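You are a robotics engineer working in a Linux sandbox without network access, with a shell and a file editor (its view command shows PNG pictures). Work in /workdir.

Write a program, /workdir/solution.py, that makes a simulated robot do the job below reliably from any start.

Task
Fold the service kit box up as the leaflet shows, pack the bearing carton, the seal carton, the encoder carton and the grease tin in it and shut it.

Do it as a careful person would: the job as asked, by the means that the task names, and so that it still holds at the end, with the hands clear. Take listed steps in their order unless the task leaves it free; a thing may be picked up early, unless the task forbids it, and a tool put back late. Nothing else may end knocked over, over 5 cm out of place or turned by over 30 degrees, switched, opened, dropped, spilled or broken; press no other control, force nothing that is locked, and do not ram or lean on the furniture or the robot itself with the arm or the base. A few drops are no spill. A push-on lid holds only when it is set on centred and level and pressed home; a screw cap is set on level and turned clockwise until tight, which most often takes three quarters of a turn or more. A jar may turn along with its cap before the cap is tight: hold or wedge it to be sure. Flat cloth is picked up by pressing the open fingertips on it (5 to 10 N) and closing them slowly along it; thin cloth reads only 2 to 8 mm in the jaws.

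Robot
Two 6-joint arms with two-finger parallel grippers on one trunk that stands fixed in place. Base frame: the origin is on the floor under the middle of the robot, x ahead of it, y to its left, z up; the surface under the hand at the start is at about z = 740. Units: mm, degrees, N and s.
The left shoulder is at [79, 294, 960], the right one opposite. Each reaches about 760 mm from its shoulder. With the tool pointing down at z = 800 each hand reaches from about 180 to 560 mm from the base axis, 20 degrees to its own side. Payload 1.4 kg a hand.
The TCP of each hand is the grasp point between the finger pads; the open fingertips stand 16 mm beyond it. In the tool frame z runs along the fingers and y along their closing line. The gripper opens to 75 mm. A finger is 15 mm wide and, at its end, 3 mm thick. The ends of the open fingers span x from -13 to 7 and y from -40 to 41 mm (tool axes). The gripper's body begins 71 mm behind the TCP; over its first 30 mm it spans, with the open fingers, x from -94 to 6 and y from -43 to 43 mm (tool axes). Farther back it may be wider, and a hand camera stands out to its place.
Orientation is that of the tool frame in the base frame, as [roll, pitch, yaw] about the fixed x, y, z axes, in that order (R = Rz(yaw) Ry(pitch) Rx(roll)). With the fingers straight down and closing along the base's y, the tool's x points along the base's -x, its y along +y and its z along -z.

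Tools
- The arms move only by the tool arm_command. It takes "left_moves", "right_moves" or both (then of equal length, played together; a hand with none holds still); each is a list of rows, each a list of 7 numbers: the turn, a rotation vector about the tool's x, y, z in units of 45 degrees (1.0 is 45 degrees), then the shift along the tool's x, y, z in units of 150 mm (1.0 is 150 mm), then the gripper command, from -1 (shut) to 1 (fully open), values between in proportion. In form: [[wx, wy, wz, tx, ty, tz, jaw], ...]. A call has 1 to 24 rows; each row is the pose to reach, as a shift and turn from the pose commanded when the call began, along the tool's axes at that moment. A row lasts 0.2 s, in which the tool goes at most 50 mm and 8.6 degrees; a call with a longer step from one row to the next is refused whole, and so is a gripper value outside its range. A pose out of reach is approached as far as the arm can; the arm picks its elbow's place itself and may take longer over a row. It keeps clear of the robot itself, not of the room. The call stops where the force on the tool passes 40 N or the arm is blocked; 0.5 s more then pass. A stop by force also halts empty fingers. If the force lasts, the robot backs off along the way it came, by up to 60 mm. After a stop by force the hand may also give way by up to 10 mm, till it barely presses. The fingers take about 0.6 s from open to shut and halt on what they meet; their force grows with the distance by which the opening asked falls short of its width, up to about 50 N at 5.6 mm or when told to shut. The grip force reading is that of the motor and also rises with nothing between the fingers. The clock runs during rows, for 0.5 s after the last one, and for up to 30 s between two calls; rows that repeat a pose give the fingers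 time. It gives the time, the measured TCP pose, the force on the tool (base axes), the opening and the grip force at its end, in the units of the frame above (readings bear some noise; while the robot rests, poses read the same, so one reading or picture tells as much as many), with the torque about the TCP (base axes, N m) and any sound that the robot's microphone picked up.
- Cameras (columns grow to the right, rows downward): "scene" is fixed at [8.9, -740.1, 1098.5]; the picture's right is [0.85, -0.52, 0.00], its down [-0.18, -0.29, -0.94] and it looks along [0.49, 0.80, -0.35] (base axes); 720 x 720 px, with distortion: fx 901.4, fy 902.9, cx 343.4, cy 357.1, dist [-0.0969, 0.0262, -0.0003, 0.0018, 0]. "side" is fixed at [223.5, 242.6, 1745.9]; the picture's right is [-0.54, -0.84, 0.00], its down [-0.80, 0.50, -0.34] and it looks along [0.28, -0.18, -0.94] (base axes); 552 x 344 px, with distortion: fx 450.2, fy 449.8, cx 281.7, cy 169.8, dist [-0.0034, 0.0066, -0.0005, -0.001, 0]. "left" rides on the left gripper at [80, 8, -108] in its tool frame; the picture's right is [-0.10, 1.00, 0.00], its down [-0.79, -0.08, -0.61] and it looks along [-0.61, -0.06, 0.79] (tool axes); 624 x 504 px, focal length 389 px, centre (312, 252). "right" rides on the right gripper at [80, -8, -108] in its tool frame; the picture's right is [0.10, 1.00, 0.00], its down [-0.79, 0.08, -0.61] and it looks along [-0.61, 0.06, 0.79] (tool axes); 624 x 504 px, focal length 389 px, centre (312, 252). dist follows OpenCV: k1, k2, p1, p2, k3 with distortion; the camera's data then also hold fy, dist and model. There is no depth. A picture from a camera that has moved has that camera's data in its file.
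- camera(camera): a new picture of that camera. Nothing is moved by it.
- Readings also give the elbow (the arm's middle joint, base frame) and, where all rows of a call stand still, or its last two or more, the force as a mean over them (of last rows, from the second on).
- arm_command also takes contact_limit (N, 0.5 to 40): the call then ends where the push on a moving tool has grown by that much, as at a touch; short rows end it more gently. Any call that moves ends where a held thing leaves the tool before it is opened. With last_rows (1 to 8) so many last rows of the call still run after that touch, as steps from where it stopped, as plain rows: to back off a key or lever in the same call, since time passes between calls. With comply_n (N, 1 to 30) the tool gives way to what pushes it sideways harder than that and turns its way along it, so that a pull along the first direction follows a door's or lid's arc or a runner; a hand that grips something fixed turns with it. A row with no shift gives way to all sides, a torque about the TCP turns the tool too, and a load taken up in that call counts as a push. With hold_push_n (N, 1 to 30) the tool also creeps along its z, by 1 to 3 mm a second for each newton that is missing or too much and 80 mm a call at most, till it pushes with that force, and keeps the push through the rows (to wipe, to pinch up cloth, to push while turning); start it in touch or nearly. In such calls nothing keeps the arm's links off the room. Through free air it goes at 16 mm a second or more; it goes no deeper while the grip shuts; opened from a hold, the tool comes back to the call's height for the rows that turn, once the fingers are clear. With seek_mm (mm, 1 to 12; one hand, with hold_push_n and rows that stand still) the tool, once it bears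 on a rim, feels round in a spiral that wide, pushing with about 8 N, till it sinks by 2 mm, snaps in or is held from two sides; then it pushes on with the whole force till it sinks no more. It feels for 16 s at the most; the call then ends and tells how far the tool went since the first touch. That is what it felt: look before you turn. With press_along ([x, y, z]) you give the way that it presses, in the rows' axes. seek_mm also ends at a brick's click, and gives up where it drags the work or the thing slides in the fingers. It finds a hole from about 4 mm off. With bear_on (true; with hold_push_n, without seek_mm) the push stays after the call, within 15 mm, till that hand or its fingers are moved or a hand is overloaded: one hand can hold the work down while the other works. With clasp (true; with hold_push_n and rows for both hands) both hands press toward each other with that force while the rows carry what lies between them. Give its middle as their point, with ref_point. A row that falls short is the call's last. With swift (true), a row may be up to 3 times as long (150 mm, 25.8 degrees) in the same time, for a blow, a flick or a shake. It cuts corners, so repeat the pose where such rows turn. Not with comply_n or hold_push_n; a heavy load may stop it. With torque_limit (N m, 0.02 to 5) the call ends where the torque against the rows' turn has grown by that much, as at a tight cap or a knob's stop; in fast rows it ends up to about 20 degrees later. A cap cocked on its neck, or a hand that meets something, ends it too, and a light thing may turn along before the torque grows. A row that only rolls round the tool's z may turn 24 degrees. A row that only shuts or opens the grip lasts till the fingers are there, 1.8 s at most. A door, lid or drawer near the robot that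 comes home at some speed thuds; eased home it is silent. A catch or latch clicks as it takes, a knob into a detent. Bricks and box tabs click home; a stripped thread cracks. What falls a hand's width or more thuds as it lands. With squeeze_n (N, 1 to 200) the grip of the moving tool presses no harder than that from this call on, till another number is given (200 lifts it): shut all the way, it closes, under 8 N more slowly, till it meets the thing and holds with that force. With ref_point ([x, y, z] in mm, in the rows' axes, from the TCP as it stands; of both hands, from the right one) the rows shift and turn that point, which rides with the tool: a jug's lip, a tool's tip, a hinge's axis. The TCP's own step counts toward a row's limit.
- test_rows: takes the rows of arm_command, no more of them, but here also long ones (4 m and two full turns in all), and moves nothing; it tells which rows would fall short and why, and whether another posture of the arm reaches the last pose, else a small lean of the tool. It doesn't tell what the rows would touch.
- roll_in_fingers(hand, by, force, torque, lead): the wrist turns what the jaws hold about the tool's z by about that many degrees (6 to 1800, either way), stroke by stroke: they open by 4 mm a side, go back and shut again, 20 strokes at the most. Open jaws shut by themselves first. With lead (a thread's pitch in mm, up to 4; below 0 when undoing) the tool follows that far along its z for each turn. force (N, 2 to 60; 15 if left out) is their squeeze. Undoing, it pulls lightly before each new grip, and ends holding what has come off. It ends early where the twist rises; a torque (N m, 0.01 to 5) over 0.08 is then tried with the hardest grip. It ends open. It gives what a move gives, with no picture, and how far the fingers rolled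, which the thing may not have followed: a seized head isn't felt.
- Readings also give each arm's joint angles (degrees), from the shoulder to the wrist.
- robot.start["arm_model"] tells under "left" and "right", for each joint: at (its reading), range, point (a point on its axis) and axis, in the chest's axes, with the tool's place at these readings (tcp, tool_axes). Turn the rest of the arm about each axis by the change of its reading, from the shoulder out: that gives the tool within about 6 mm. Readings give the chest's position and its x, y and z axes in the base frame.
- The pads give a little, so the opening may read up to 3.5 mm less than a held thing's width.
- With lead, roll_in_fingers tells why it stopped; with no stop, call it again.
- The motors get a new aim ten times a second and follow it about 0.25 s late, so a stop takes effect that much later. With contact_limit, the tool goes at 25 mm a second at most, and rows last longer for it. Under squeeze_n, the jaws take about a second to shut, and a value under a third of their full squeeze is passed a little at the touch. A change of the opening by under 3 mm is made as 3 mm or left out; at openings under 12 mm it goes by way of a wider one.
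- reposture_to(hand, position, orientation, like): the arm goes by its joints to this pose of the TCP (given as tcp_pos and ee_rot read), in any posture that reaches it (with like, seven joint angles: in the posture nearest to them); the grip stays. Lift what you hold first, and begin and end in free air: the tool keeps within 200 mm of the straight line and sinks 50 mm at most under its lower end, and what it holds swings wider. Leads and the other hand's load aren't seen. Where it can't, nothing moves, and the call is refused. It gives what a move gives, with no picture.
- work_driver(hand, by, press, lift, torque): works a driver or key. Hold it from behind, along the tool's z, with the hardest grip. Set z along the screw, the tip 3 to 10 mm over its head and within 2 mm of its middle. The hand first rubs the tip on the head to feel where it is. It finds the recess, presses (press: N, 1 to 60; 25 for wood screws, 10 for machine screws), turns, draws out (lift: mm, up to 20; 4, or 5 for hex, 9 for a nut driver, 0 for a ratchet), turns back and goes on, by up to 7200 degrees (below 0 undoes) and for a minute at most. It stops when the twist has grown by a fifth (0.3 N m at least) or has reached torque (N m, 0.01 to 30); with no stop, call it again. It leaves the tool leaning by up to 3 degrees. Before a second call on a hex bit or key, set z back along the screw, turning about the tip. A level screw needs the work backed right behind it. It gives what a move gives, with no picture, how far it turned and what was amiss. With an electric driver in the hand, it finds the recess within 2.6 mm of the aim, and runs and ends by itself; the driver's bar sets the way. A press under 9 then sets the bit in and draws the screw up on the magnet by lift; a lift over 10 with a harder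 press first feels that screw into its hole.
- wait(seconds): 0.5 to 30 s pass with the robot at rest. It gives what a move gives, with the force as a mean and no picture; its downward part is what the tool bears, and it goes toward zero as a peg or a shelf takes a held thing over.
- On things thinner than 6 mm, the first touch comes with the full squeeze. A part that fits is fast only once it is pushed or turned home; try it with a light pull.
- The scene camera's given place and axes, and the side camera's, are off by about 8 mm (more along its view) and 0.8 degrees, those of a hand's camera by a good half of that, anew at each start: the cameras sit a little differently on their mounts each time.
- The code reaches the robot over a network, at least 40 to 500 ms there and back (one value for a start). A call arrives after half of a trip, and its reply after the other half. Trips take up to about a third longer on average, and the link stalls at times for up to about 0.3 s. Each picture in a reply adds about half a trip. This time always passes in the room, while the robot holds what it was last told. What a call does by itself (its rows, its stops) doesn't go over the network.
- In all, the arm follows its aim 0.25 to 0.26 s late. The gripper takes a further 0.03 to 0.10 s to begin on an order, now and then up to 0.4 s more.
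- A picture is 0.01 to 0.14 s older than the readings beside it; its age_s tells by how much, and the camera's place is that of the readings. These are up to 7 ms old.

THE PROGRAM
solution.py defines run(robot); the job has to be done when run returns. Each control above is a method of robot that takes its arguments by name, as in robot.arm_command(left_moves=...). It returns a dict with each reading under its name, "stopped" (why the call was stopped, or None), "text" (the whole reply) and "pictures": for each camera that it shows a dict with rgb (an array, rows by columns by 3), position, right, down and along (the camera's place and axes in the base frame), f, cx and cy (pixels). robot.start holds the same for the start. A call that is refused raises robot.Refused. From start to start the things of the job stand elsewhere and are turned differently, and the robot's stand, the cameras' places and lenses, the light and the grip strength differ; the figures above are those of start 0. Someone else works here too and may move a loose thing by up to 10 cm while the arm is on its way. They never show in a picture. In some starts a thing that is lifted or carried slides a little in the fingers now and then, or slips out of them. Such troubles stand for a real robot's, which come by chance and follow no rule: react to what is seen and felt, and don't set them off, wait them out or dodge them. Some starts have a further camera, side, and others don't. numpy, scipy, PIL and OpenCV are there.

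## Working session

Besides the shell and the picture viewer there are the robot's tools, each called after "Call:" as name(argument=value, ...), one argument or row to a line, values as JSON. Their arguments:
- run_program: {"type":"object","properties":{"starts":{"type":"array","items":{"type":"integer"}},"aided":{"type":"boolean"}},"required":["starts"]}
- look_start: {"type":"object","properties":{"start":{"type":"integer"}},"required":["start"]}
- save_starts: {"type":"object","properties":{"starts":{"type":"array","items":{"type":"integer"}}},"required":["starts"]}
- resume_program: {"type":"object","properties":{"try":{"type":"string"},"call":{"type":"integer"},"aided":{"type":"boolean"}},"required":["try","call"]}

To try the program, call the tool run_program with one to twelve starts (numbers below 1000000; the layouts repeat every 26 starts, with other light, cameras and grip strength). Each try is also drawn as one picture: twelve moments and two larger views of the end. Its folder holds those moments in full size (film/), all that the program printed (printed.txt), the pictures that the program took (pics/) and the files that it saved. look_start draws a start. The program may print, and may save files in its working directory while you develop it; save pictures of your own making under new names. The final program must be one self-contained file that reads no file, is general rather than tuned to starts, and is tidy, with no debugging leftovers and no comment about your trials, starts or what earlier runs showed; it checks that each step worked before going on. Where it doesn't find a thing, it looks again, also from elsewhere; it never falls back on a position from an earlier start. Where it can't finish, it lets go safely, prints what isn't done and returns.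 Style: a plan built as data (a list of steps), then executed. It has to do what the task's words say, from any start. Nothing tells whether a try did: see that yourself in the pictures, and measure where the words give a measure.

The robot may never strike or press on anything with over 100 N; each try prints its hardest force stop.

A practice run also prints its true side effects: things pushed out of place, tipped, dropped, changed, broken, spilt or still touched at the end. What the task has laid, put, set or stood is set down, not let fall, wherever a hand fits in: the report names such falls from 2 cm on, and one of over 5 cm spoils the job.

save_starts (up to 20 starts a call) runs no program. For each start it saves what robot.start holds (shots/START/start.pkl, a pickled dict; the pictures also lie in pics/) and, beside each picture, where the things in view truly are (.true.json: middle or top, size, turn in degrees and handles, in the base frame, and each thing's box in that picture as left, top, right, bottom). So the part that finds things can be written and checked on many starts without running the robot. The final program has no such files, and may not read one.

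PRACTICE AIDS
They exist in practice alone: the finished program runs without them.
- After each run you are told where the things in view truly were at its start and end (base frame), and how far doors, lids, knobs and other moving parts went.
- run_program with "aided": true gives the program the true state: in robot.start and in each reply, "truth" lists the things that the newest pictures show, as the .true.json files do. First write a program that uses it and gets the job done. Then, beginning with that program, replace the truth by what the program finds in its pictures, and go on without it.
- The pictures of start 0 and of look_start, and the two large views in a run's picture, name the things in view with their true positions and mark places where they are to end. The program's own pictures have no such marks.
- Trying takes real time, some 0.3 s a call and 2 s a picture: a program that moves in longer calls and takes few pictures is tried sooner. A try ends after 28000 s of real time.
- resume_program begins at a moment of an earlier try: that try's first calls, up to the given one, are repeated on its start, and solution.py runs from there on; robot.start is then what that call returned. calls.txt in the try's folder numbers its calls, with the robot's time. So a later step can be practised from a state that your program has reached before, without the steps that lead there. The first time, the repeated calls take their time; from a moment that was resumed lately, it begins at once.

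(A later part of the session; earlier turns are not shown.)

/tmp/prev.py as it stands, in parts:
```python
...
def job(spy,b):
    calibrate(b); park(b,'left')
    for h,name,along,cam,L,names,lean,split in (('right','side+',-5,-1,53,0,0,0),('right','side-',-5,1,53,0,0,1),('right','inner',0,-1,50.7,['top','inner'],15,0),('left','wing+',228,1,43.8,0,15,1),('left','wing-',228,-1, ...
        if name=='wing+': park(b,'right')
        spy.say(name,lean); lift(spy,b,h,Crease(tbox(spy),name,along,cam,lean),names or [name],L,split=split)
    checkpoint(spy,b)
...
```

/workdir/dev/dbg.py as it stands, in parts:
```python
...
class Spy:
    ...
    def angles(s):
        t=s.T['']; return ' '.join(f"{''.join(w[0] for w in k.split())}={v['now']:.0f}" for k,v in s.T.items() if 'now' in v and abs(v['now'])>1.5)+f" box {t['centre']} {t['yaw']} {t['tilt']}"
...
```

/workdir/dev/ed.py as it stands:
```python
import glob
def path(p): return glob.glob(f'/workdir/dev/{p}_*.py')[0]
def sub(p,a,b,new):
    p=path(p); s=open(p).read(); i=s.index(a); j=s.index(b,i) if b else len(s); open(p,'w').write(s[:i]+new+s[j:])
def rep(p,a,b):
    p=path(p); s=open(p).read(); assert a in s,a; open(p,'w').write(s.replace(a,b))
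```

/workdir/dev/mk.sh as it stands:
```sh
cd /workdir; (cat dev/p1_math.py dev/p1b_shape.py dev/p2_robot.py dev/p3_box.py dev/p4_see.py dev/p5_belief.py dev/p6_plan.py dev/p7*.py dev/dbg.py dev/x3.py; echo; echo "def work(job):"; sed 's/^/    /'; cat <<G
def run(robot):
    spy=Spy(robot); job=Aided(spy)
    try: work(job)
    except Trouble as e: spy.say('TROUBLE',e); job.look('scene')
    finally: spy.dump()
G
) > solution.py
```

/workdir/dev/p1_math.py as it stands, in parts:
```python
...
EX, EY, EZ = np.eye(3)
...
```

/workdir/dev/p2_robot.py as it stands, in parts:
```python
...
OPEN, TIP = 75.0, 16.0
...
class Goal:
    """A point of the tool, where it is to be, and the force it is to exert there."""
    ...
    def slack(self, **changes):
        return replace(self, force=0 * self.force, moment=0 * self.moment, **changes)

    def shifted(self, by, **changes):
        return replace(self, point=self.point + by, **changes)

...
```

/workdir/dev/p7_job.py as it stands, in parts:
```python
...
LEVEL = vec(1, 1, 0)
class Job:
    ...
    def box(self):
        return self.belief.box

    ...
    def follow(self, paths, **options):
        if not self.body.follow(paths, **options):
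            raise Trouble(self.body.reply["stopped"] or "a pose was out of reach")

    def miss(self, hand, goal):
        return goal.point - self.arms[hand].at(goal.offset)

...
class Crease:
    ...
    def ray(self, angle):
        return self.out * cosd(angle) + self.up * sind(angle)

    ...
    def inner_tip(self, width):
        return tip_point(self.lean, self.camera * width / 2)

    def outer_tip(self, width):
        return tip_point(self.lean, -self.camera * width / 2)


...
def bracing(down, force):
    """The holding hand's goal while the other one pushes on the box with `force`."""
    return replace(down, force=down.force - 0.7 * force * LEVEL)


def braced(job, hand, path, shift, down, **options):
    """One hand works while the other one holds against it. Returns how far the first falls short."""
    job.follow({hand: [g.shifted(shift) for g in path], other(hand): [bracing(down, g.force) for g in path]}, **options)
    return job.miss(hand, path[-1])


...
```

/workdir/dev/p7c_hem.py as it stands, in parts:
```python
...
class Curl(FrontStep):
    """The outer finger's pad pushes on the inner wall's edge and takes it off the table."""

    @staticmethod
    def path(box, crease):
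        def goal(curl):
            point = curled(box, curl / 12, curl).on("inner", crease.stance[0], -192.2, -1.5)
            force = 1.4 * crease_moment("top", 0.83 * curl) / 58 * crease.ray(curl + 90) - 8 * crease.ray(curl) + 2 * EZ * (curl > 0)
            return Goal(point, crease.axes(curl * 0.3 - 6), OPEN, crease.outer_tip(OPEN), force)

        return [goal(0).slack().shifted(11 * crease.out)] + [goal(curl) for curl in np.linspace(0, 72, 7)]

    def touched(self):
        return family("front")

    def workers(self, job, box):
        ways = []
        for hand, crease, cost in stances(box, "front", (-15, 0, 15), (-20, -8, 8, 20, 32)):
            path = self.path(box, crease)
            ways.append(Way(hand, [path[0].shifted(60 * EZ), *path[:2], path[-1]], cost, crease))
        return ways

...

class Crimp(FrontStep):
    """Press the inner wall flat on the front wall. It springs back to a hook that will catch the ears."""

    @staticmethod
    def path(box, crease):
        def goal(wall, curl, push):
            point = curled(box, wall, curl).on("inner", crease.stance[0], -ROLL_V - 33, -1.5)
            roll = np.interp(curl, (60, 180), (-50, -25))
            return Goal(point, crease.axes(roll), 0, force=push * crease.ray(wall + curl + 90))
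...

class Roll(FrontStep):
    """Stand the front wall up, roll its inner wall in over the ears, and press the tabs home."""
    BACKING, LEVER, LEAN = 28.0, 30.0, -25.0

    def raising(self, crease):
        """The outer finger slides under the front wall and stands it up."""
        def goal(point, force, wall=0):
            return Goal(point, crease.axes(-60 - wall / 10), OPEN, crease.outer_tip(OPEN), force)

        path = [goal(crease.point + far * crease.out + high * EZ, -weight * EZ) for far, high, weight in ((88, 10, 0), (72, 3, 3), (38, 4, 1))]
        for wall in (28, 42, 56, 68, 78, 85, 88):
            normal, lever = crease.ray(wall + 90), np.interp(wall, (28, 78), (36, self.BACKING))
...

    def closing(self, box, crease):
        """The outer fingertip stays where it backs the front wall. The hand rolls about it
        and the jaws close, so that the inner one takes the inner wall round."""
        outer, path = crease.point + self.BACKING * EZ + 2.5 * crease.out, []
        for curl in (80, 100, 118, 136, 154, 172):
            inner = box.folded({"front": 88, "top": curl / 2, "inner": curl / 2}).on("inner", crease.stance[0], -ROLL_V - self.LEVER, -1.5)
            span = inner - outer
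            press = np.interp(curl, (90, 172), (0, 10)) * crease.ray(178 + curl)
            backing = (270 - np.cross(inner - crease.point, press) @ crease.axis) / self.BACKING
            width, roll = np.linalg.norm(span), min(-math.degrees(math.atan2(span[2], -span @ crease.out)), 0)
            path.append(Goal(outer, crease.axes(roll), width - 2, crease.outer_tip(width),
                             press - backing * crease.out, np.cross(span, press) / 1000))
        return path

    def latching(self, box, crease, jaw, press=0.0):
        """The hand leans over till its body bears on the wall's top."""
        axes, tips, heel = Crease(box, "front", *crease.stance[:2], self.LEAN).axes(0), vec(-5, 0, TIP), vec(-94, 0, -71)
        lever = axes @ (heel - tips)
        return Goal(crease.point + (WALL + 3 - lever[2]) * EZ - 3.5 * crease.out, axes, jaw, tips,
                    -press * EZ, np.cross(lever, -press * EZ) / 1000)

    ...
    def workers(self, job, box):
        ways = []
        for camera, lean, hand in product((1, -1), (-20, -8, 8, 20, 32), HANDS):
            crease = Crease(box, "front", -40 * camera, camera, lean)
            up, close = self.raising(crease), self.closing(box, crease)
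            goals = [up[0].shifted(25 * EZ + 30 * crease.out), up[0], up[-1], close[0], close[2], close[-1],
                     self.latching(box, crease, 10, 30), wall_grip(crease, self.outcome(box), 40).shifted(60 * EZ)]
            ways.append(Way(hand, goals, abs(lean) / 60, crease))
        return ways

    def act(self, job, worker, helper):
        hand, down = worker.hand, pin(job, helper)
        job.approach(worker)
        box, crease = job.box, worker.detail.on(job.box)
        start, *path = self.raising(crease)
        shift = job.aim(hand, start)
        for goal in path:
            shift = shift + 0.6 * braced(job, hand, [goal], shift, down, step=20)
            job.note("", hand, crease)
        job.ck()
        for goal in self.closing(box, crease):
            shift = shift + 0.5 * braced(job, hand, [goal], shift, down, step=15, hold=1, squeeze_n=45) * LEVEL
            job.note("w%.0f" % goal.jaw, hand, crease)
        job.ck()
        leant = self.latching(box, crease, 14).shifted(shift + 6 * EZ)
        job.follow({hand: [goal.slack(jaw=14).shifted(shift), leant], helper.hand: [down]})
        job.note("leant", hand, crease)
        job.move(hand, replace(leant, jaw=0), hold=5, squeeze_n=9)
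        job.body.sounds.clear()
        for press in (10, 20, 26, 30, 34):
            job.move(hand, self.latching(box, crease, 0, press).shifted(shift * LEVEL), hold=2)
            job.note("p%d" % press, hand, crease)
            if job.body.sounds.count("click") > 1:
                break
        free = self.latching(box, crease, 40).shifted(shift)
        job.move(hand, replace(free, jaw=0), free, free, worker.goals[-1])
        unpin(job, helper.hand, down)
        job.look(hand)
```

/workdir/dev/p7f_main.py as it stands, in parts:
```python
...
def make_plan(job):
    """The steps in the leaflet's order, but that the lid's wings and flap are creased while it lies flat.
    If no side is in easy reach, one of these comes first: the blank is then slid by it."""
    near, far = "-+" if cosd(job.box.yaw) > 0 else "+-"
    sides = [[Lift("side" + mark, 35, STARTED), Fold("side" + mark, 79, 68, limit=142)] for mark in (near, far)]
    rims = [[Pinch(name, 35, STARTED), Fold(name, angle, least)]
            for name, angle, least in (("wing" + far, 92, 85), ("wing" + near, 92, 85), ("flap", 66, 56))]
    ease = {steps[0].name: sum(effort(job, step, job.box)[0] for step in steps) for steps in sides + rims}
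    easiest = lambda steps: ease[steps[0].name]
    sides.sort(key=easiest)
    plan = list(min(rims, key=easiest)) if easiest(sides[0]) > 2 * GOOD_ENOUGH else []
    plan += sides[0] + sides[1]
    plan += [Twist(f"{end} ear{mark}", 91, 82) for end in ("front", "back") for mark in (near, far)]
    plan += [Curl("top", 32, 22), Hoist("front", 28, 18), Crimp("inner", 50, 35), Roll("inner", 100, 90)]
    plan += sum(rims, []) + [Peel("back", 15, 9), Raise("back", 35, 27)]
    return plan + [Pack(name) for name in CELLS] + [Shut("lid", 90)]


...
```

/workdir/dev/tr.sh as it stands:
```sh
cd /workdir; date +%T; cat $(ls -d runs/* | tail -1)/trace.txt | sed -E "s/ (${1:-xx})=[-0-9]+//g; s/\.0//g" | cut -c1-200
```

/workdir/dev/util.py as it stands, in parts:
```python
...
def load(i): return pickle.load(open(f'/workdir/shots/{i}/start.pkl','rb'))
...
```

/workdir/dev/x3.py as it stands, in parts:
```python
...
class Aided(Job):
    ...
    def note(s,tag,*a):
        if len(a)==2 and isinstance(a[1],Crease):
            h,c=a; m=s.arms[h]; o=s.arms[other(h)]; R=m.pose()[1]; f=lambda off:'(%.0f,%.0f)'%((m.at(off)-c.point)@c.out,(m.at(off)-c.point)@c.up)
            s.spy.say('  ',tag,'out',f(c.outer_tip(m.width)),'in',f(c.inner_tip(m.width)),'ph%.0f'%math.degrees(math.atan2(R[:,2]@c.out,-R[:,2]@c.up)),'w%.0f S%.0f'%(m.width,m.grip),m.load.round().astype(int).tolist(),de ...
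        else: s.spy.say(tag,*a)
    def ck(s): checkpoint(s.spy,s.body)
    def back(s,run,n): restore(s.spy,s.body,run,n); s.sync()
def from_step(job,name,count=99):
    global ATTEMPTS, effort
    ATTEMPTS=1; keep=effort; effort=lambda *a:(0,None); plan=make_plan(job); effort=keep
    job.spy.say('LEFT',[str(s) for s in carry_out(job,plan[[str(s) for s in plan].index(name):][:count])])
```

```bash
cd /workdir/dev; python3 - <<'EOF'
from ed import *
sub('p7c','class Crimp(FrontStep):','class Roll(FrontStep):','')
sub('p7c','    def closing(self, box, crease):','    def latching(', '''    def closing(self, crease):
        """The outer fingertip backs the front wall. The hand rolls about it and the jaws close,
        so that the inner pad takes the inner wall's edge round and down over the ears."""
        path = []
        for roll, high, width, press in self.CLOSING:
            outer, axes = crease.point + high * EZ + 3 * crease.out, crease.axes(roll)
            span = axes @ (crease.inner_tip(width) - crease.outer_tip(width))
            path.append(Goal(outer, axes, width, crease.outer_tip(width), -4 * crease.out - press * EZ, np.cross(span, -press * EZ) / 1000))
        return path

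''')
rep('p7c','''    BACKING, LEVER, LEAN = 28.0, 30.0, -25.0
''','''    BACKING, LEAN = 32.0, -25.0
    # The hand's roll, the outer fingertip's height, the opening, and the inner finger's push.
    CLOSING = ((-62, 33, 73, 0), (-50, 31, 73, 1), (-40, 27, 72, 3), (-31, 24, 69, 6), (-25, 22, 65, 10), (-20, 21, 59, 14),
               (-15, 20, 52, 16), (-10, 20, 44, 14), (-5, 20, 34, 7), (0, 20, 22, 2), (0, 20, 8, 0))
''')
rep('p7c','self.raising(crease), self.closing(box, crease)','self.raising(crease), self.closing(crease)')
rep('p7c','close[0], close[2], close[-1]','close[0], close[6], close[-1]')
rep('p7c','''        for goal in self.closing(box, crease):
            shift = shift + 0.5 * braced(job, hand, [goal], shift, down, step=15, hold=1, squeeze_n=45) * LEVEL
''','''        for goal in self.closing(crease):
            shift = shift + 0.4 * braced(job, hand, [goal], shift, down, step=15, hold=1, squeeze_n=200)
''')
rep('p7f','Crimp("inner", 50, 35), ','')
EOF
cat > ../tmp/body.txt <<'E'
job.back('080',302)
from_step(job,'roll inner',1)
E
bash mk.sh < ../tmp/body.txt
```

```text
(no output)
```

Call:
resume_program(
  try="080_start17",
  call=302,
  aided=true,
)

```text
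start 17: the program ran to its end; ended at 785 s after 17 calls; force stops 1, the hardest at 40 N; side effects: none; picture: runs/081_start17/film.png
truly, at the start (base frame, mm): service kit box middle [391.0, -77.0, 741.0], turned 0.0 degrees; bearing carton middle [302.0, -438.0, 748.0], turned 109.0 degrees; service kit box inside top [391.0, -75.0, 743.0], turned 0.0 degrees; seal carton middle [438.0, -441.0, 748.0], turned -105.0 degrees; encoder carton middle [551.0, 367.0, 749.0], turned 67.0 degrees; grease tin middle [265.0, 311.0, 749.0], turned 45.0 degrees; service kit box left back ear middle [273.0, 31.0, 741.0], turned to 0.0 degrees (shut 90.0, open 0.0); service kit box left lid wing middle [284.0, 138.0, 741.0], turned to 0.0 degrees (shut 90.0, open 0.0); service kit box back wall middle [391.0, 31.0, 741.0], turned to -0.0 degrees (shut 90.0, open 0.0); service kit box left side middle [272.0, -76.0, 741.0], turned to 0.0 degrees (shut 90.0, open 0.0); service kit box lid middle [391.0, 134.0, 741.0], turned to 0.0 degrees (shut 90.0, open 0.0); service kit box left front ear middle [272.0, -184.0, 741.0], turned to -0.0 degrees (shut 90.0, open 0.0); service kit box front wall middle [390.0, -185.0, 741.0], turned to -0.0 degrees (shut 90.0, open 0.0); service kit box wall top middle [390.0, -215.0, 741.0], turned to -0.0 degrees (shut 90.0, open 0.0); service kit box inner wall middle [390.0, -244.0, 741.0], turned to -0.0 degrees (shut 90.0, open 0.0); service kit box lid flap middle [391.0, 233.0, 741.0], turned to 0.0 degrees (shut 90.0, open 0.0)
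truly, at the end (base frame, mm): service kit box middle [395.0, 17.0, 742.0], turned -12.0 degrees; bearing carton middle [302.0, -438.0, 748.0], turned 109.0 degrees; service kit box inside top [395.0, 19.0, 743.0], turned -12.0 degrees; seal carton middle [438.0, -441.0, 748.0], turned -105.0 degrees; encoder carton middle [551.0, 367.0, 749.0], turned 67.0 degrees; grease tin middle [265.0, 311.0, 749.0], turned 45.0 degrees; service kit box left lid wing middle [335.0, 250.0, 742.0], turned to 0.3 degrees (shut 90.0, open 0.0); service kit box inner wall middle [365.0, -119.0, 795.0], turned to 3.0 degrees (shut 90.0, open 0.0); service kit box lid flap middle [461.0, 320.0, 742.0], turned to 0.4 degrees (shut 90.0, open 0.0); service kit box lid middle [440.0, 224.0, 741.0], turned to 0.0 degrees (shut 90.0, open 0.0); service kit box left back ear middle [346.0, 109.0, 773.0], turned to 88.7 degrees (shut 90.0, open 0.0); service kit box wall top middle [367.0, -111.0, 767.0], turned to 45.5 degrees (shut 90.0, open 0.0); service kit box back wall middle [418.0, 123.0, 742.0], turned to -0.0 degrees (shut 90.0, open 0.0); service kit box front wall middle [372.0, -86.0, 753.0], turned to 24.8 degrees (shut 90.0, open 0.0); service kit box right front ear middle [445.0, -75.0, 774.0], turned to 87.4 degrees (shut 90.0, open 0.0); service kit box right lid wing middle [545.0, 204.0, 742.0], turned to 0.1 degrees (shut 90.0, open 0.0)
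truly, parts that move: service kit box left back ear turns from 90 (shut) to 0 (open) degrees: 0 at the start, 0 to 88.9 on the way, 88.7 at the end; service kit box left lid wing turns from 90 (shut) to 0 (open) degrees: 0 at the start, 0 to 0.3 on the way, 0.3 at the end; service kit box back wall turns from 90 (shut) to 0 (open) degrees: -0 at the start, -0.2 to 0.1 on the way, -0 at the end; service kit box left side turns from 90 (shut) to 0 (open) degrees: 0 at the start, 0 to 89.6 on the way, 79.6 at the end; service kit box lid turns from 90 (shut) to 0 (open) degrees: 0 at the start, -0.1 to 0 on the way, 0 at the end; service kit box left front ear turns from 90 (shut) to 0 (open) degrees: -0 at the start, -0 to 88.7 on the way, 88.5 at the end; service kit box front wall turns from 90 (shut) to 0 (open) degrees: -0 at the start, -0 to 32.7 on the way, 24.8 at the end; service kit box wall top turns from 90 (shut) to 0 (open) degrees: -0 at the start, -0 to 62.1 on the way, 45.5 at the end
roll inner: stopped in row 3 (right hand): the force on the tool passed its limit at 40 N (the readings are from after the stop); the commanded pose is now the measured one
```

```bash
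cd /workdir; bash dev/tr.sh 'lbe|rbe'
```

```text
06:11:19
302 == roll inner [('right', (-40, 1, -20), 3.3), ('left', (-15, 20), 1.4)]
304 look ls=80 lfe=89 fw=24 wt=45 iw=3 rfe=88 rs=76 box [390, -11, 741] -10 0 t=763/39
307 look ls=80 lfe=89 fw=24 wt=45 iw=3 rfe=88 rs=76 box [390, -11, 741] -10 0 t=768/41
311     out (85,1) in (44,63) ph-56 w75 S0 [1, -8, 6] 20mm 2° | [0, -1, 17] ls=80 lfe=89 fw=33 wt=57 iw=5 rfe=87 rs=76 [390, -11, 741] -10
312    ! stopped in row 3 (right hand): the force on the tool passed its limit at 40 N (the readings are from after the stop); the commanded pose is now the me
312 TROUBLE roll inner stopped in row 3 (right hand): the force on the tool passed its limit at 40 N (the readings are from after the stop); the commanded pose is now the measured one
315 look ls=80 lfe=88 fw=25 wt=46 iw=3 rfe=87 rs=76 box [395, 17, 742] -12 0 t=777/47
319 LEFT ['roll inner']
```

```bash
cd /workdir; python3 - <<E
import pickle
L=pickle.load(open('runs/081_start17/log.pkl','rb'))
for n,name,r,p in L:
    if name=='arm_command' and n>=307 and n<=313: print(n,r['right_tcp_pos'],r['right_ee_rot'],r['right_ft_force'],r['right_grip_width'],r['stopped'] and r['stopped'][:30])
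E
grep -n -A12 "def raising" runs/079_start17/solution.py; sed -E "s/ (lbe|rbe)=[-0-9]+//g; s/\.0//g" runs/079_start17/trace.txt | grep -B8 "^389" | cut -c1-170
```

```text
308 [336.0, -174.9, 791.6] [120.7, -8.1, -171.0] [-3.3, -0.7, 5.1] 74.9 None
309 [328.1, -167.4, 788.5] [119.4, -8.8, -171.4] [1.7, -1.9, 0.2] 74.9 None
310 [324.2, -165.1, 787.6] [119.3, -10.3, -171.1] [-0.8, -0.1, 0.5] 74.9 None
311 [324.5, -161.1, 781.9] [122.9, -9.1, -171.8] [1.0, -8.1, 6.4] 74.6 None
312 [329.3, -147.9, 783.8] [124.8, -9.7, -172.9] [1.8, -0.3, -0.2] 74.9 stopped in row 3 (right hand):
313 [329.6, -147.8, 783.4] [124.8, -9.6, -172.9] [-0.4, -0.9, 1.6] 74.9 None
1657:    def raising(self, crease):
1658-        """The outer finger slides under the front wall and stands it up."""
1659-        def goal(point, force, wall=0):
1660-            return Goal(point, crease.axes(-60 - wall / 10), OPEN, crease.outer_tip(OPEN), force)
1661-
1662-        path = [goal(crease.point + far * crease.out + high * EZ, np.zeros(3)) for far, high in ((85, 8), (42, 8))]
1663-        for wall in (28, 42, 56, 68, 78, 85, 88):
1664-            normal, lever = crease.ray(wall + 90), np.interp(wall, (28, 56, 85, 88), (38, 47, 46, 36))
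1665-            path.append(goal(crease.point + lever * crease.ray(wall) - 1.5 * normal, 0.14 * (wall - 28) * normal, wall))
1666-        return path
1667-
1668-    def closing(self, box, crease):
1669-        """The outer fingertip stays where it backs the front wall. The hand rolls about it
370 TROUBLE roll inner stopped in row 3 (right hand): the force on the tool passed its limit at 41 N (the readings are from after the stop); the commanded pose is now the
373 look ls=80 lfe=88 fw=53 wt=46 iw=15 rfe=88 rs=77 box [382, 29, 741] -16 0 t=864/107
377 == roll inner [('right', (-40, 1, -20), 3.7), ('left', (-15, 20), 1.3)]
379 look ls=80 lfe=88 fw=53 wt=46 iw=15 rfe=88 rs=77 box [382, 29, 741] -16 0 t=898/137
382 look ls=80 lfe=88 fw=53 wt=46 iw=15 rfe=88 rs=77 box [382, 29, 741] -16 0 t=903/140
386     out (40,5) in (2,69) ph-59 w75 S0 [1, -1, -3] 16mm 3° | [1, -2, 14] ls=80 lfe=88 fw=70 wt=52 iw=15 rfe=88 rs=77 [382, 29, 741] -16
387     out (37,9) in (0,74) ph-60 w75 S0 [0, -1, -2] 22mm 4° | [0, -1, 14] ls=80 lfe=88 fw=68 wt=51 iw=15 rfe=88 rs=77 [382, 29, 741] -16
388     out (27,33) in (-5,101) ph-63 w75 S0 [2, 0, -1] 20mm 4° | [1, 0, 15] ls=80 lfe=88 fw=53 wt=46 iw=15 rfe=88 rs=77 [382, 29, 741] -16
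389     out (24,41) in (-6,109) ph-65 w75 S0 [-1, 0, -3] 25mm 4° | [2, 2, 14] ls=80 lfe=88 fw=60 wt=46 iw=15 rfe=88 rs=77 [382, 29, 741] -16
```

View /workdir/runs/081_start17/film.png

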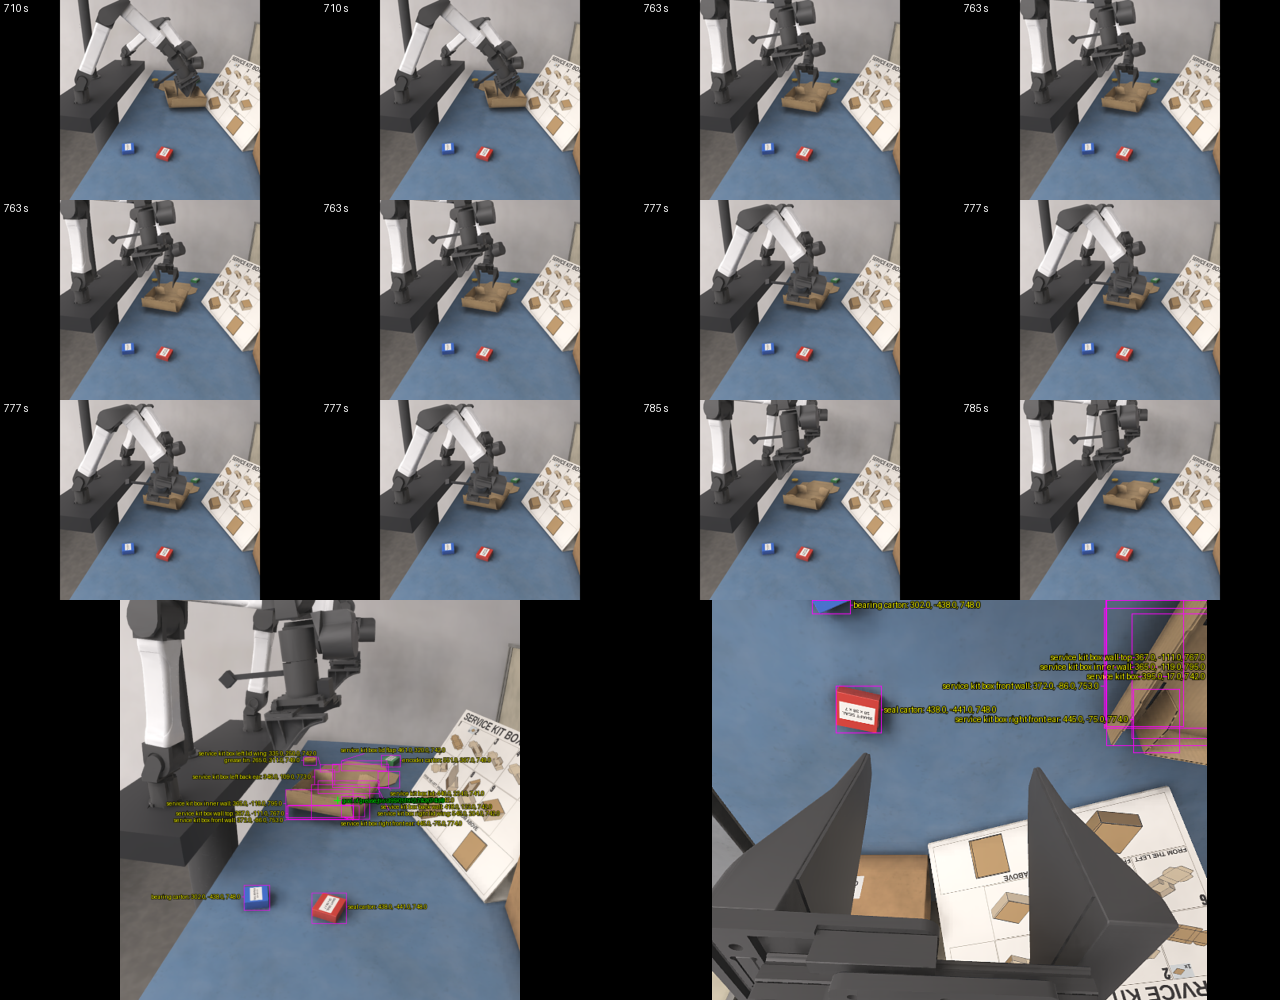

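```bash
cd /workdir/dev; python3 - <<'EOF'
from ed import *
sub('p7c','    def raising(self, crease):','    def closing(', '''    @staticmethod
    def raising(box, crease):
        """The outer fingertip stands the front wall up, while the inner one passes over the inner wall."""
        path = []
        for wall in [*np.linspace(np.clip(box.angles["front"], 22, 60), 78, 5), 85, 88]:
            normal, lever = crease.ray(wall + 90), np.interp(wall, (85, 88), (46, 37))
            point = crease.point + lever * crease.ray(wall) - 1.5 * normal
            path.append(Goal(point, crease.axes(-61 - wall / 12), OPEN, crease.outer_tip(OPEN), 0.13 * (wall - 22) * normal))
        return [path[0].slack().shifted(40 * crease.out)] + path

''')
rep('p7c','BACKING, LEAN = 32.0, -25.0','LEAN = -25.0')
rep('p7c','self.raising(crease), self.closing(crease)','self.raising(box, crease), self.closing(crease)')
rep('p7c','up[0].shifted(25 * EZ + 30 * crease.out), up[0], up[-1]','up[0].shifted(20 * EZ + 15 * crease.out), up[1], up[-2]')
rep('p7c','start, *path = self.raising(crease)','start, *path = self.raising(box, crease)')
EOF
bash mk.sh < ../tmp/body.txt
```

```text
(no output)
```

Call:
resume_program(
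  try="080_start17",
  call=302,
  aided=true,
)

```text
start 17: the program ran to its end; ended at 772 s after 30 calls; force stops 1, the hardest at 40 N; side effects: none; picture: runs/082_start17/film.png
truly, at the start (base frame, mm): service kit box middle [391.0, -77.0, 741.0], turned 0.0 degrees; bearing carton middle [302.0, -438.0, 748.0], turned 109.0 degrees; service kit box inside top [391.0, -75.0, 743.0], turned 0.0 degrees; seal carton middle [438.0, -441.0, 748.0], turned -105.0 degrees; encoder carton middle [551.0, 367.0, 749.0], turned 67.0 degrees; grease tin middle [265.0, 311.0, 749.0], turned 45.0 degrees; service kit box left back ear middle [273.0, 31.0, 741.0], turned to 0.0 degrees (shut 90.0, open 0.0); service kit box left lid wing middle [284.0, 138.0, 741.0], turned to 0.0 degrees (shut 90.0, open 0.0); service kit box back wall middle [391.0, 31.0, 741.0], turned to -0.0 degrees (shut 90.0, open 0.0); service kit box left side middle [272.0, -76.0, 741.0], turned to 0.0 degrees (shut 90.0, open 0.0); service kit box lid middle [391.0, 134.0, 741.0], turned to 0.0 degrees (shut 90.0, open 0.0); service kit box left front ear middle [272.0, -184.0, 741.0], turned to -0.0 degrees (shut 90.0, open 0.0); service kit box front wall middle [390.0, -185.0, 741.0], turned to -0.0 degrees (shut 90.0, open 0.0); service kit box wall top middle [390.0, -215.0, 741.0], turned to -0.0 degrees (shut 90.0, open 0.0); service kit box inner wall middle [390.0, -244.0, 741.0], turned to -0.0 degrees (shut 90.0, open 0.0); service kit box lid flap middle [391.0, 233.0, 741.0], turned to 0.0 degrees (shut 90.0, open 0.0)
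truly, at the end (base frame, mm): service kit box middle [388.0, -7.0, 741.0], turned -10.0 degrees; bearing carton middle [302.0, -438.0, 748.0], turned 109.0 degrees; service kit box inside top [388.0, -6.0, 743.0], turned -10.0 degrees; seal carton middle [438.0, -441.0, 748.0], turned -105.0 degrees; encoder carton middle [551.0, 367.0, 749.0], turned 67.0 degrees; grease tin middle [265.0, 311.0, 749.0], turned 45.0 degrees; service kit box left lid wing middle [319.0, 222.0, 742.0], turned to 0.3 degrees (shut 90.0, open 0.0); service kit box lid flap middle [441.0, 298.0, 742.0], turned to 0.4 degrees (shut 90.0, open 0.0); service kit box inner wall middle [372.0, -101.0, 808.0], turned to 38.3 degrees (shut 90.0, open 0.0); service kit box wall top middle [369.0, -120.0, 786.0], turned to 46.4 degrees (shut 90.0, open 0.0); service kit box lid middle [424.0, 201.0, 742.0], turned to -0.1 degrees (shut 90.0, open 0.0); service kit box front wall middle [372.0, -104.0, 762.0], turned to 51.3 degrees (shut 90.0, open 0.0); service kit box left back ear middle [335.0, 82.0, 773.0], turned to 88.6 degrees (shut 90.0, open 0.0); service kit box right front ear middle [443.0, -98.0, 774.0], turned to 86.5 degrees (shut 90.0, open 0.0); service kit box left front ear middle [308.0, -74.0, 773.0], turned to 87.6 degrees (shut 90.0, open 0.0); service kit box back wall middle [407.0, 99.0, 742.0], turned to 0.1 degrees (shut 90.0, open 0.0)
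truly, parts that move: service kit box left back ear turns from 90 (shut) to 0 (open) degrees: 0 at the start, 0 to 88.9 on the way, 88.6 at the end; service kit box left lid wing turns from 90 (shut) to 0 (open) degrees: 0 at the start, 0 to 0.3 on the way, 0.3 at the end; service kit box back wall turns from 90 (shut) to 0 (open) degrees: -0 at the start, -0 to 0.1 on the way, 0.1 at the end; service kit box left side turns from 90 (shut) to 0 (open) degrees: 0 at the start, 0 to 88.5 on the way, 79.7 at the end; service kit box lid turns from 90 (shut) to 0 (open) degrees: 0 at the start, -0.1 to 0 on the way, -0.1 at the end; service kit box left front ear turns from 90 (shut) to 0 (open) degrees: -0 at the start, -0 to 106.7 on the way, 87.6 at the end; service kit box front wall turns from 90 (shut) to 0 (open) degrees: -0 at the start, -0 to 91.8 on the way, 51.3 at the end; service kit box wall top turns from 90 (shut) to 0 (open) degrees: -0 at the start, -0 to 81.8 on the way, 46.4 at the end
roll inner: stopped in row 2 (right hand): the force on the tool passed its limit at 40 N (the readings are from after the stop); the commanded pose is now the measured one
```

```bash
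cd /workdir; bash dev/tr.sh 'lbe|rbe'
```

```text
06:12:52
302 == roll inner [('right', (-40, 1, -20), 3.1), ('left', (-15, 20), 1.4)]
304 look ls=80 lfe=89 fw=24 wt=45 iw=3 rfe=88 rs=76 box [390, -11, 741] -10 0 t=735/4
307 look ls=80 lfe=89 fw=24 wt=45 iw=3 rfe=88 rs=76 box [390, -11, 741] -10 0 t=741/7
311     out (43,18) in (7,84) ph-60 w75 S0 [0, -1, 0] 15mm 4° | [0, -1, 16] ls=80 lfe=89 fw=25 wt=45 iw=3 rfe=87 rs=76 [390, -11, 741] -10
312     out (36,27) in (3,94) ph-62 w75 S0 [1, -2, -2] 21mm 5° | [-3, 1, 16] ls=80 lfe=89 fw=36 wt=45 iw=3 rfe=87 rs=76 [390, -11, 741] -10
313     out (28,36) in (-3,103) ph-63 w75 S0 [0, -2, -3] 25mm 6° | [0, 2, 17] ls=80 lfe=89 fw=50 wt=45 iw=3 rfe=87 rs=76 [390, -11, 741] -10
314     out (19,43) in (-11,111) ph-65 w75 S0 [5, -3, -6] 28mm 7° | [-2, 3, 15] ls=80 lfe=89 fw=65 wt=45 iw=3 rfe=87 rs=76 [390, -11, 741] -10
315     out (8,49) in (-20,119) ph-67 w75 S0 [5, -5, -4] 25mm 6° | [0, 3, 15] ls=80 lfe=89 fw=81 wt=45 iw=3 rfe=87 rs=76 [390, -11, 741] -10
316     out (1,50) in (-25,120) ph-68 w75 S0 [0, -3, 0] 20mm 6° | [-1, 5, 15] ls=80 lfe=93 fw=88 wt=44 iw=3 rfe=95 rs=76 [390, -11, 741] -10
317     out (1,39) in (-25,109) ph-68 w75 S0 [-3, -2, 2] 19mm 5° | [0, 3, 14] ls=80 lfe=93 fw=88 wt=44 iw=3 rfe=96 rs=76 [390, -11, 741] -10
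317 CHECKPOINT 317
318    w73 out (6,28) in (-28,95) ph-62 w75 S0 [1, -2, 0] 15mm 4° | [-3, 2, 16] ls=80 lfe=89 fw=78 wt=52 iw=3 rfe=88 rs=76 [390, -11, 741] -10
319    w73 out (3,26) in (-43,85) ph-50 w75 S0 [0, -2, 0] 14mm 3° | [-2, 2, 15] ls=80 lfe=92 fw=83 wt=60 iw=6 rfe=95 rs=77 [390, -11, 741] -10
320    w72 out (1,25) in (-53,72) ph-40 w72 S0 [0, 0, 2] 7mm 3° | [-1, 2, 16] ls=82 lfe=102 fw=89 wt=65 iw=8 rfe=106 rs=80 [390, -11, 741] -10
321    w69 out (2,25) in (-57,62) ph-31 w69 S1 [-4, -2, 5] 11mm 3° | [-1, 1, 15] ls=84 lfe=107 fw=92 wt=66 iw=15 rfe=112 rs=83 [390, -11, 741] -10
322    w65 out (4,23) in (-56,52) ph-25 w67 S1 [-2, -2, 9] 24mm 5° | [-2, 0, 15] ls=85 lfe=106 fw=92 wt=61 iw=31 rfe=113 rs=85 [390, -11, 741] -10
323    w59 out (1,26) in (-54,48) ph-21 w60 S4 [-4, -3, 15] 40mm 8° | [-2, 2, 16] ls=85 lfe=105 fw=91 wt=55 iw=42 rfe=112 rs=86 [390, -11, 741] -10
324    w52 out (1,27) in (-50,44) ph-17 w54 S6 [0, -1, 16] 49mm 9° | [-2, 1, 14] ls=85 lfe=102 fw=91 wt=42 iw=62 rfe=110 rs=87 [390, -11, 741] -10
325    ! stopped in row 2 (right hand): the force on the tool passed its limit at 40 N (the readings are from after the stop); the commanded pose is now the me
325 TROUBLE roll inner stopped in row 2 (right hand): the force on the tool passed its limit at 40 N (the readings are from after the stop); the commanded pose is now the measured one
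328 look ls=80 lfe=88 fw=51 wt=46 iw=38 rfe=86 rs=77 box [388, -7, 741] -10 0 t=764/21
332 LEFT ['roll inner']
```

```bash
cd /workdir/dev; python3 - <<'EOF'
from ed import *
rep('p7c','''               (-15, 20, 52, 16), (-10, 20, 44, 14), (-5, 20, 34, 7), (0, 20, 22, 2), (0, 20, 8, 0))
''','''               (-16, 20, 53, 15), (-13, 20, 47, 16), (-10, 20, 41, 16), (-5, 20, 34, 4), (0, 20, 22, 1), (0, 20, 8, 0))
''')
sub('p7c','        for goal in self.closing(crease):','        job.ck()\n        leant','''        closing, free = self.closing(crease), shift
        for goal in closing[:-3]:
            paths = {hand: [goal.shifted(shift)], helper.hand: [bracing(down, goal.force)]}
            gave_way = not job.body.follow(paths, step=15, hold=1, squeeze_n=200) or job.miss(hand, goal)[2] > 9
            job.note("w%.0f" % goal.jaw, hand, crease)
            if gave_way:
                break
            shift = shift + 0.4 * job.miss(hand, goal)
        shift = free
        for goal in closing[-3:]:
            shift = shift + 0.6 * braced(job, hand, [goal], shift, down, step=15, hold=1)
            job.note("w%.0f" % goal.jaw, hand, crease)
''')
EOF
bash mk.sh < ../tmp/body.txt
```

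```text
(no output)
```

Call:
resume_program(
  try="080_start17",
  call=302,
  aided=true,
)

```text
start 17: the program ran to its end; ended at 775 s after 33 calls; force stops 1, the hardest at 40 N; side effects: none; picture: runs/083_start17/film.png
truly, at the start (base frame, mm): service kit box middle [391.0, -77.0, 741.0], turned 0.0 degrees; bearing carton middle [302.0, -438.0, 748.0], turned 109.0 degrees; service kit box inside top [391.0, -75.0, 743.0], turned 0.0 degrees; seal carton middle [438.0, -441.0, 748.0], turned -105.0 degrees; encoder carton middle [551.0, 367.0, 749.0], turned 67.0 degrees; grease tin middle [265.0, 311.0, 749.0], turned 45.0 degrees; service kit box left back ear middle [273.0, 31.0, 741.0], turned to 0.0 degrees (shut 90.0, open 0.0); service kit box left lid wing middle [284.0, 138.0, 741.0], turned to 0.0 degrees (shut 90.0, open 0.0); service kit box back wall middle [391.0, 31.0, 741.0], turned to -0.0 degrees (shut 90.0, open 0.0); service kit box left side middle [272.0, -76.0, 741.0], turned to 0.0 degrees (shut 90.0, open 0.0); service kit box lid middle [391.0, 134.0, 741.0], turned to 0.0 degrees (shut 90.0, open 0.0); service kit box left front ear middle [272.0, -184.0, 741.0], turned to -0.0 degrees (shut 90.0, open 0.0); service kit box front wall middle [390.0, -185.0, 741.0], turned to -0.0 degrees (shut 90.0, open 0.0); service kit box wall top middle [390.0, -215.0, 741.0], turned to -0.0 degrees (shut 90.0, open 0.0); service kit box inner wall middle [390.0, -244.0, 741.0], turned to -0.0 degrees (shut 90.0, open 0.0); service kit box lid flap middle [391.0, 233.0, 741.0], turned to 0.0 degrees (shut 90.0, open 0.0)
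truly, at the end (base frame, mm): service kit box middle [388.0, -13.0, 741.0], turned -10.0 degrees; bearing carton middle [302.0, -438.0, 748.0], turned 109.0 degrees; service kit box inside top [388.0, -11.0, 743.0], turned -10.0 degrees; seal carton middle [438.0, -441.0, 748.0], turned -105.0 degrees; encoder carton middle [551.0, 367.0, 749.0], turned 67.0 degrees; grease tin middle [265.0, 311.0, 749.0], turned 45.0 degrees; service kit box wall top middle [374.0, -90.0, 795.0], turned to 80.2 degrees (shut 90.0, open 0.0); service kit box inner wall middle [375.0, -86.0, 770.0], turned to 98.9 degrees (shut 90.0, open 0.0); service kit box front wall middle [374.0, -93.0, 768.0], turned to 89.5 degrees (shut 90.0, open 0.0); service kit box left front ear middle [313.0, -79.0, 769.0], turned to 89.6 degrees (shut 90.0, open 0.0); service kit box left back ear middle [340.0, 76.0, 769.0], turned to 88.8 degrees (shut 90.0, open 0.0); service kit box left side middle [297.0, 3.0, 768.0], turned to 88.8 degrees (shut 90.0, open 0.0); service kit box right front ear middle [436.0, -101.0, 769.0], turned to 89.6 degrees (shut 90.0, open 0.0); service kit box right back ear middle [464.0, 58.0, 769.0], turned to 81.5 degrees (shut 90.0, open 0.0); service kit box back wall middle [407.0, 94.0, 742.0], turned to 0.0 degrees (shut 90.0, open 0.0); service kit box right side middle [479.0, -29.0, 768.0], turned to 88.8 degrees (shut 90.0, open 0.0)
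truly, parts that move: service kit box left back ear turns from 90 (shut) to 0 (open) degrees: 0 at the start, 0 to 88.9 on the way, 88.8 at the end; service kit box left lid wing turns from 90 (shut) to 0 (open) degrees: 0 at the start, 0 to 0 on the way, 0 at the end; service kit box back wall turns from 90 (shut) to 0 (open) degrees: -0 at the start, -0 to 0.2 on the way, 0 at the end; service kit box left side turns from 90 (shut) to 0 (open) degrees: 0 at the start, 0 to 89 on the way, 88.8 at the end; service kit box lid turns from 90 (shut) to 0 (open) degrees: 0 at the start, 0 to 0 on the way, 0 at the end; service kit box left front ear turns from 90 (shut) to 0 (open) degrees: -0 at the start, -0 to 106.4 on the way, 89.6 at the end; service kit box front wall turns from 90 (shut) to 0 (open) degrees: -0 at the start, -0 to 91.8 on the way, 89.5 at the end; service kit box wall top turns from 90 (shut) to 0 (open) degrees: -0 at the start, -0 to 88 on the way, 80.2 at the end
```

```bash
cd /workdir; bash dev/tr.sh 'lbe|rbe' | tail -n +14
```

```text
319    w73 out (4,26) in (-43,85) ph-50 w75 S0 [-1, -1, 0] 14mm 4° | [1, 2, 15] ls=80 lfe=91 fw=83 wt=60 iw=6 rfe=95 rs=77 [390, -11, 741] -10
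320    w72 out (1,24) in (-53,72) ph-40 w72 S0 [0, -1, 2] 7mm 3° | [1, 1, 15] ls=82 lfe=101 fw=88 wt=65 iw=9 rfe=106 rs=80 [390, -11, 741] -10
321    w69 out (2,25) in (-57,62) ph-31 w69 S1 [0, -2, 5] 11mm 3° | [1, 0, 15] ls=84 lfe=106 fw=92 wt=66 iw=14 rfe=112 rs=83 [390, -11, 741] -10
322    w65 out (4,24) in (-56,53) ph-25 w67 S2 [-2, -2, 9] 24mm 5° | [2, 1, 15] ls=85 lfe=106 fw=92 wt=61 iw=30 rfe=113 rs=85 [390, -11, 741] -10
323    w59 out (1,26) in (-54,48) ph-21 w60 S4 [-2, 0, 14] 40mm 8° | [1, 1, 15] ls=85 lfe=105 fw=91 wt=56 iw=42 rfe=112 rs=86 [390, -11, 741] -10
324    w53 out (0,27) in (-51,44) ph-18 w54 S7 [-3, -2, 16] 45mm 8° | [0, 0, 16] ls=85 lfe=103 fw=91 wt=44 iw=60 rfe=110 rs=87 [390, -11, 741] -10
325    ! stopped in row 2 (right hand): the force on the tool passed its limit at 40 N (the readings are from after the stop); the commanded pose is now the me
325    w47 out (10,4) in (-35,15) ph-12 w47 S0 [-2, 0, 3] 0mm 0° | [0, 0, 0] ls=89 lfe=89 fw=88 wt=84 iw=60 rfe=89 rs=89 [388, -13, 741] -10
326    w34 out (3,10) in (-30,13) ph-5 w33 S2 [-3, -2, 1] 12mm 2° | [2, 1, 14] ls=89 lfe=90 fw=88 wt=85 iw=66 rfe=90 rs=89 [388, -13, 741] -10
327    w22 out (3,12) in (-19,13) ph-0 w22 S5 [-4, -4, -4] 22mm 4° | [2, 1, 16] ls=89 lfe=90 fw=89 wt=88 iw=76 rfe=90 rs=89 [388, -13, 741] -10
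328    w8 out (3,15) in (-6,15) ph-0 w9 S23 [1, 1, -6] 25mm 4° | [3, 1, 14] ls=88 lfe=90 fw=90 wt=71 iw=109 rfe=90 rs=88 [388, -13, 742] -10
328 CHECKPOINT 328
329    leant out (8,33) in (-5,32) ph1 w14 S0 [-5, -2, 2] 4mm 2° | [2, 0, 15] ls=88 lfe=90 fw=90 wt=70 iw=109 rfe=90 rs=88 [388, -13, 741] -10
331    p10 out (4,29) in (-5,29) ph-1 w9 S13 [8, 2, 15] 39mm 4° | [1, -1, 15] ls=89 lfe=90 fw=90 wt=76 iw=104 rfe=90 rs=89 [388, -13, 741] -10
332    ! heard: click, click
332    p20 out (5,21) in (-4,21) ph-1 w10 S9 [5, 1, 20] 54mm 6° | [2, -2, 15] ls=89 lfe=90 fw=90 wt=81 iw=99 rfe=90 rs=89 [388, -13, 741] -10
335 look ls=89 lfe=90 fw=90 wt=80 iw=99 rfe=90 rs=89 box [388, -13, 741] -10 0 t=775/28
335 CHECKPOINT 335
335 LEFT []
```

```bash
cd /workdir; cat > tmp/body.txt <<'E'
job.back('083',335)
from_step(job,'pinch wing+')
E
bash dev/mk.sh < tmp/body.txt
```

```text
(no output)
```

Call:
resume_program(
  try="083_start17",
  call=335,
  aided=true,
)

```text
start 17: the program ran to its end; ended at 843 s after 43 calls; force stops 1, the hardest at 40 N; side effects: none; picture: runs/084_start17/film.png
truly, at the start (base frame, mm): service kit box middle [391.0, -77.0, 741.0], turned 0.0 degrees; bearing carton middle [302.0, -438.0, 748.0], turned 109.0 degrees; service kit box inside top [391.0, -75.0, 743.0], turned 0.0 degrees; seal carton middle [438.0, -441.0, 748.0], turned -105.0 degrees; encoder carton middle [551.0, 367.0, 749.0], turned 67.0 degrees; grease tin middle [265.0, 311.0, 749.0], turned 45.0 degrees; service kit box left back ear middle [273.0, 31.0, 741.0], turned to 0.0 degrees (shut 90.0, open 0.0); service kit box left lid wing middle [284.0, 138.0, 741.0], turned to 0.0 degrees (shut 90.0, open 0.0); service kit box back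 wall middle [391.0, 31.0, 741.0], turned to -0.0 degrees (shut 90.0, open 0.0); service kit box left side middle [272.0, -76.0, 741.0], turned to 0.0 degrees (shut 90.0, open 0.0); service kit box lid middle [391.0, 134.0, 741.0], turned to 0.0 degrees (shut 90.0, open 0.0); service kit box left front ear middle [272.0, -184.0, 741.0], turned to -0.0 degrees (shut 90.0, open 0.0); service kit box front wall middle [390.0, -185.0, 741.0], turned to -0.0 degrees (shut 90.0, open 0.0); service kit box wall top middle [390.0, -215.0, 741.0], turned to -0.0 degrees (shut 90.0, open 0.0); service kit box inner wall middle [390.0, -244.0, 741.0], turned to -0.0 degrees (shut 90.0, open 0.0); service kit box lid flap middle [391.0, 233.0, 741.0], turned to 0.0 degrees (shut 90.0, open 0.0)
truly, at the end (base frame, mm): service kit box middle [384.0, -11.0, 742.0], turned -5.0 degrees; bearing carton middle [302.0, -438.0, 748.0], turned 109.0 degrees; service kit box inside top [384.0, -10.0, 743.0], turned -5.0 degrees; seal carton middle [438.0, -441.0, 748.0], turned -105.0 degrees; encoder carton middle [551.0, 367.0, 749.0], turned 67.0 degrees; grease tin middle [265.0, 311.0, 749.0], turned 45.0 degrees; service kit box lid flap middle [413.0, 297.0, 742.0], turned to 0.4 degrees (shut 90.0, open 0.0); service kit box left lid wing middle [297.0, 212.0, 742.0], turned to 0.7 degrees (shut 90.0, open 0.0); service kit box lid middle [404.0, 199.0, 741.0], turned to 0.0 degrees (shut 90.0, open 0.0); service kit box wall top middle [377.0, -90.0, 795.0], turned to 80.2 degrees (shut 90.0, open 0.0); service kit box right lid wing middle [503.0, 193.0, 758.0], turned to 54.9 degrees (shut 90.0, open 0.0); service kit box front wall middle [377.0, -93.0, 768.0], turned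 to 89.5 degrees (shut 90.0, open 0.0); service kit box inner wall middle [377.0, -86.0, 770.0], turned to 98.9 degrees (shut 90.0, open 0.0); service kit box left front ear middle [314.0, -84.0, 769.0], turned to 89.6 degrees (shut 90.0, open 0.0); service kit box right front ear middle [439.0, -95.0, 769.0], turned to 89.6 degrees (shut 90.0, open 0.0); service kit box left back ear middle [329.0, 73.0, 769.0], turned to 88.4 degrees (shut 90.0, open 0.0)
truly, parts that move: service kit box left back ear turns from 90 (shut) to 0 (open) degrees: 0 at the start, 0 to 88.9 on the way, 88.4 at the end; service kit box left lid wing turns from 90 (shut) to 0 (open) degrees: 0 at the start, 0 to 0.7 on the way, 0.7 at the end; service kit box back wall turns from 90 (shut) to 0 (open) degrees: -0 at the start, -0 to 0.2 on the way, -0 at the end; service kit box left side turns from 90 (shut) to 0 (open) degrees: 0 at the start, 0 to 89 on the way, 88.7 at the end; service kit box lid turns from 90 (shut) to 0 (open) degrees: 0 at the start, 0 to 0.1 on the way, 0 at the end; service kit box left front ear turns from 90 (shut) to 0 (open) degrees: -0 at the start, -0 to 106.4 on the way, 89.6 at the end; service kit box front wall turns from 90 (shut) to 0 (open) degrees: -0 at the start, -0 to 91.8 on the way, 89.5 at the end; service kit box wall top turns from 90 (shut) to 0 (open) degrees: -0 at the start, -0 to 88 on the way, 80.2 at the end
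fold wing+: stopped in row 14 (left hand): the arm was blocked (hand on something outside); the commanded pose is now the measured one
```

```bash
cd /workdir; bash dev/tr.sh 'lbe|rbe|lfe|rfe|ls|rs|fw|wt|iw' | grep -v "  touch\|  stand\|  roll\|  to 1\|CHECK" | cut -c1-150
```

```text
06:15:56
335 == pinch wing+ [('left', (250, -1, 42), 4.5)]
337 look box [388, -13, 741] -10 0 t=778/2
346 look rlw=6 box [390, -10, 741] -10 0 t=791/8
355 look rlw=19 box [392, -8, 742] -10 0 t=805/15
364 look rlw=31 box [392, -7, 742] -9 0 t=819/23
364 == fold wing+ [('left', (205, -1, -10), 1.8)]
366 look rlw=31 box [392, -7, 742] -9 0 t=822/24
371    ! stopped in row 14 (left hand): the arm was blocked (hand on something outside); the commanded pose is now the measured one
371 TROUBLE fold wing+ stopped in row 14 (left hand): the arm was blocked (hand on something outside); the commanded pose is now the measured one
374 look rlw=55 box [384, -11, 742] -5 0 t=835/31
378 LEFT ['fold wing+', 'pinch wing-', 'fold wing-', 'pinch flap', 'fold flap', 'peel back', 'raise back', 'pack encoder carton', 'pack grease tin', '
```

```bash
cd /workdir; bash dev/tr.sh 'lbe|rbe|lfe|rfe|ls|rs|fw|wt|iw' | grep "  touch\|  stand\|  roll\|  to 1" | cut -c1-150;  python3 - <<E
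import pickle
L=pickle.load(open('runs/084_start17/log.pkl','rb'))
for n,name,r,p in L:
    if name=='arm_command' and n>=369 and n<=371: print(n,r['left_tcp_pos'],r['left_ee_rot'],r['left_ft_force'],r['left_grip_width'],r['left_joint angles'])
E
```

```text
342    touch out (44,-8) in (-24,-5) ph-3 w68 S6 [0, 0, 10] 44mm 5° | [1, 0, 0] [389, -13, 742] -10
344    roll out (6,4) in (-17,-8) ph26 w26 S0 [0, -2, 18] 87mm 16° | [1, 0, -1] rlw=6 [390, -12, 742] -10
351    touch out (46,-4) in (-18,-2) ph-2 w64 S6 [1, 0, 9] 49mm 6° | [1, 0, -1] rlw=6 [391, -10, 742] -10
353    roll out (15,6) in (-2,-5) ph30 w20 S0 [-3, -3, 16] 99mm 19° | [1, 0, 0] rlw=19 [391, -9, 742] -10
360    touch out (42,-2) in (-23,1) ph-2 w65 S6 [-6, -1, 14] 50mm 6° | [0, 1, 0] rlw=19 [393, -8, 742] -10
362    roll out (22,23) in (-7,-2) ph39 w38 S15 [1, -3, 17] 118mm 24° | [0, 0, 1] rlw=65 [392, -7, 742] -9
370    stand out (46,-1) in (-29,-0) ph-1 w75 S0 [3, -2, 9] 32mm 4° | [0, 0, -1] rlw=31 [392, -7, 742] -9
369 [514.3, 182.2, 784.3] [178.5, -6.3, 83.7] [3.5, -0.3, -1.2] 74.9 [22.0, 56.8, 0.0, 66.8, 56.6, 96.4, -74.4]
370 [514.5, 179.9, 753.6] [179.4, -6.7, 83.6] [3.0, -1.8, 9.2] 74.9 [22.3, 61.3, 0.0, 65.5, 54.5, 96.6, -74.1]
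371 [486.1, 182.9, 769.0] [136.4, -1.3, 87.7] [0.5, -0.4, 0.9] 22.1 [27.2, 38.0, 0.0, 128.0, -26.5, 107.8, -72.2]
```

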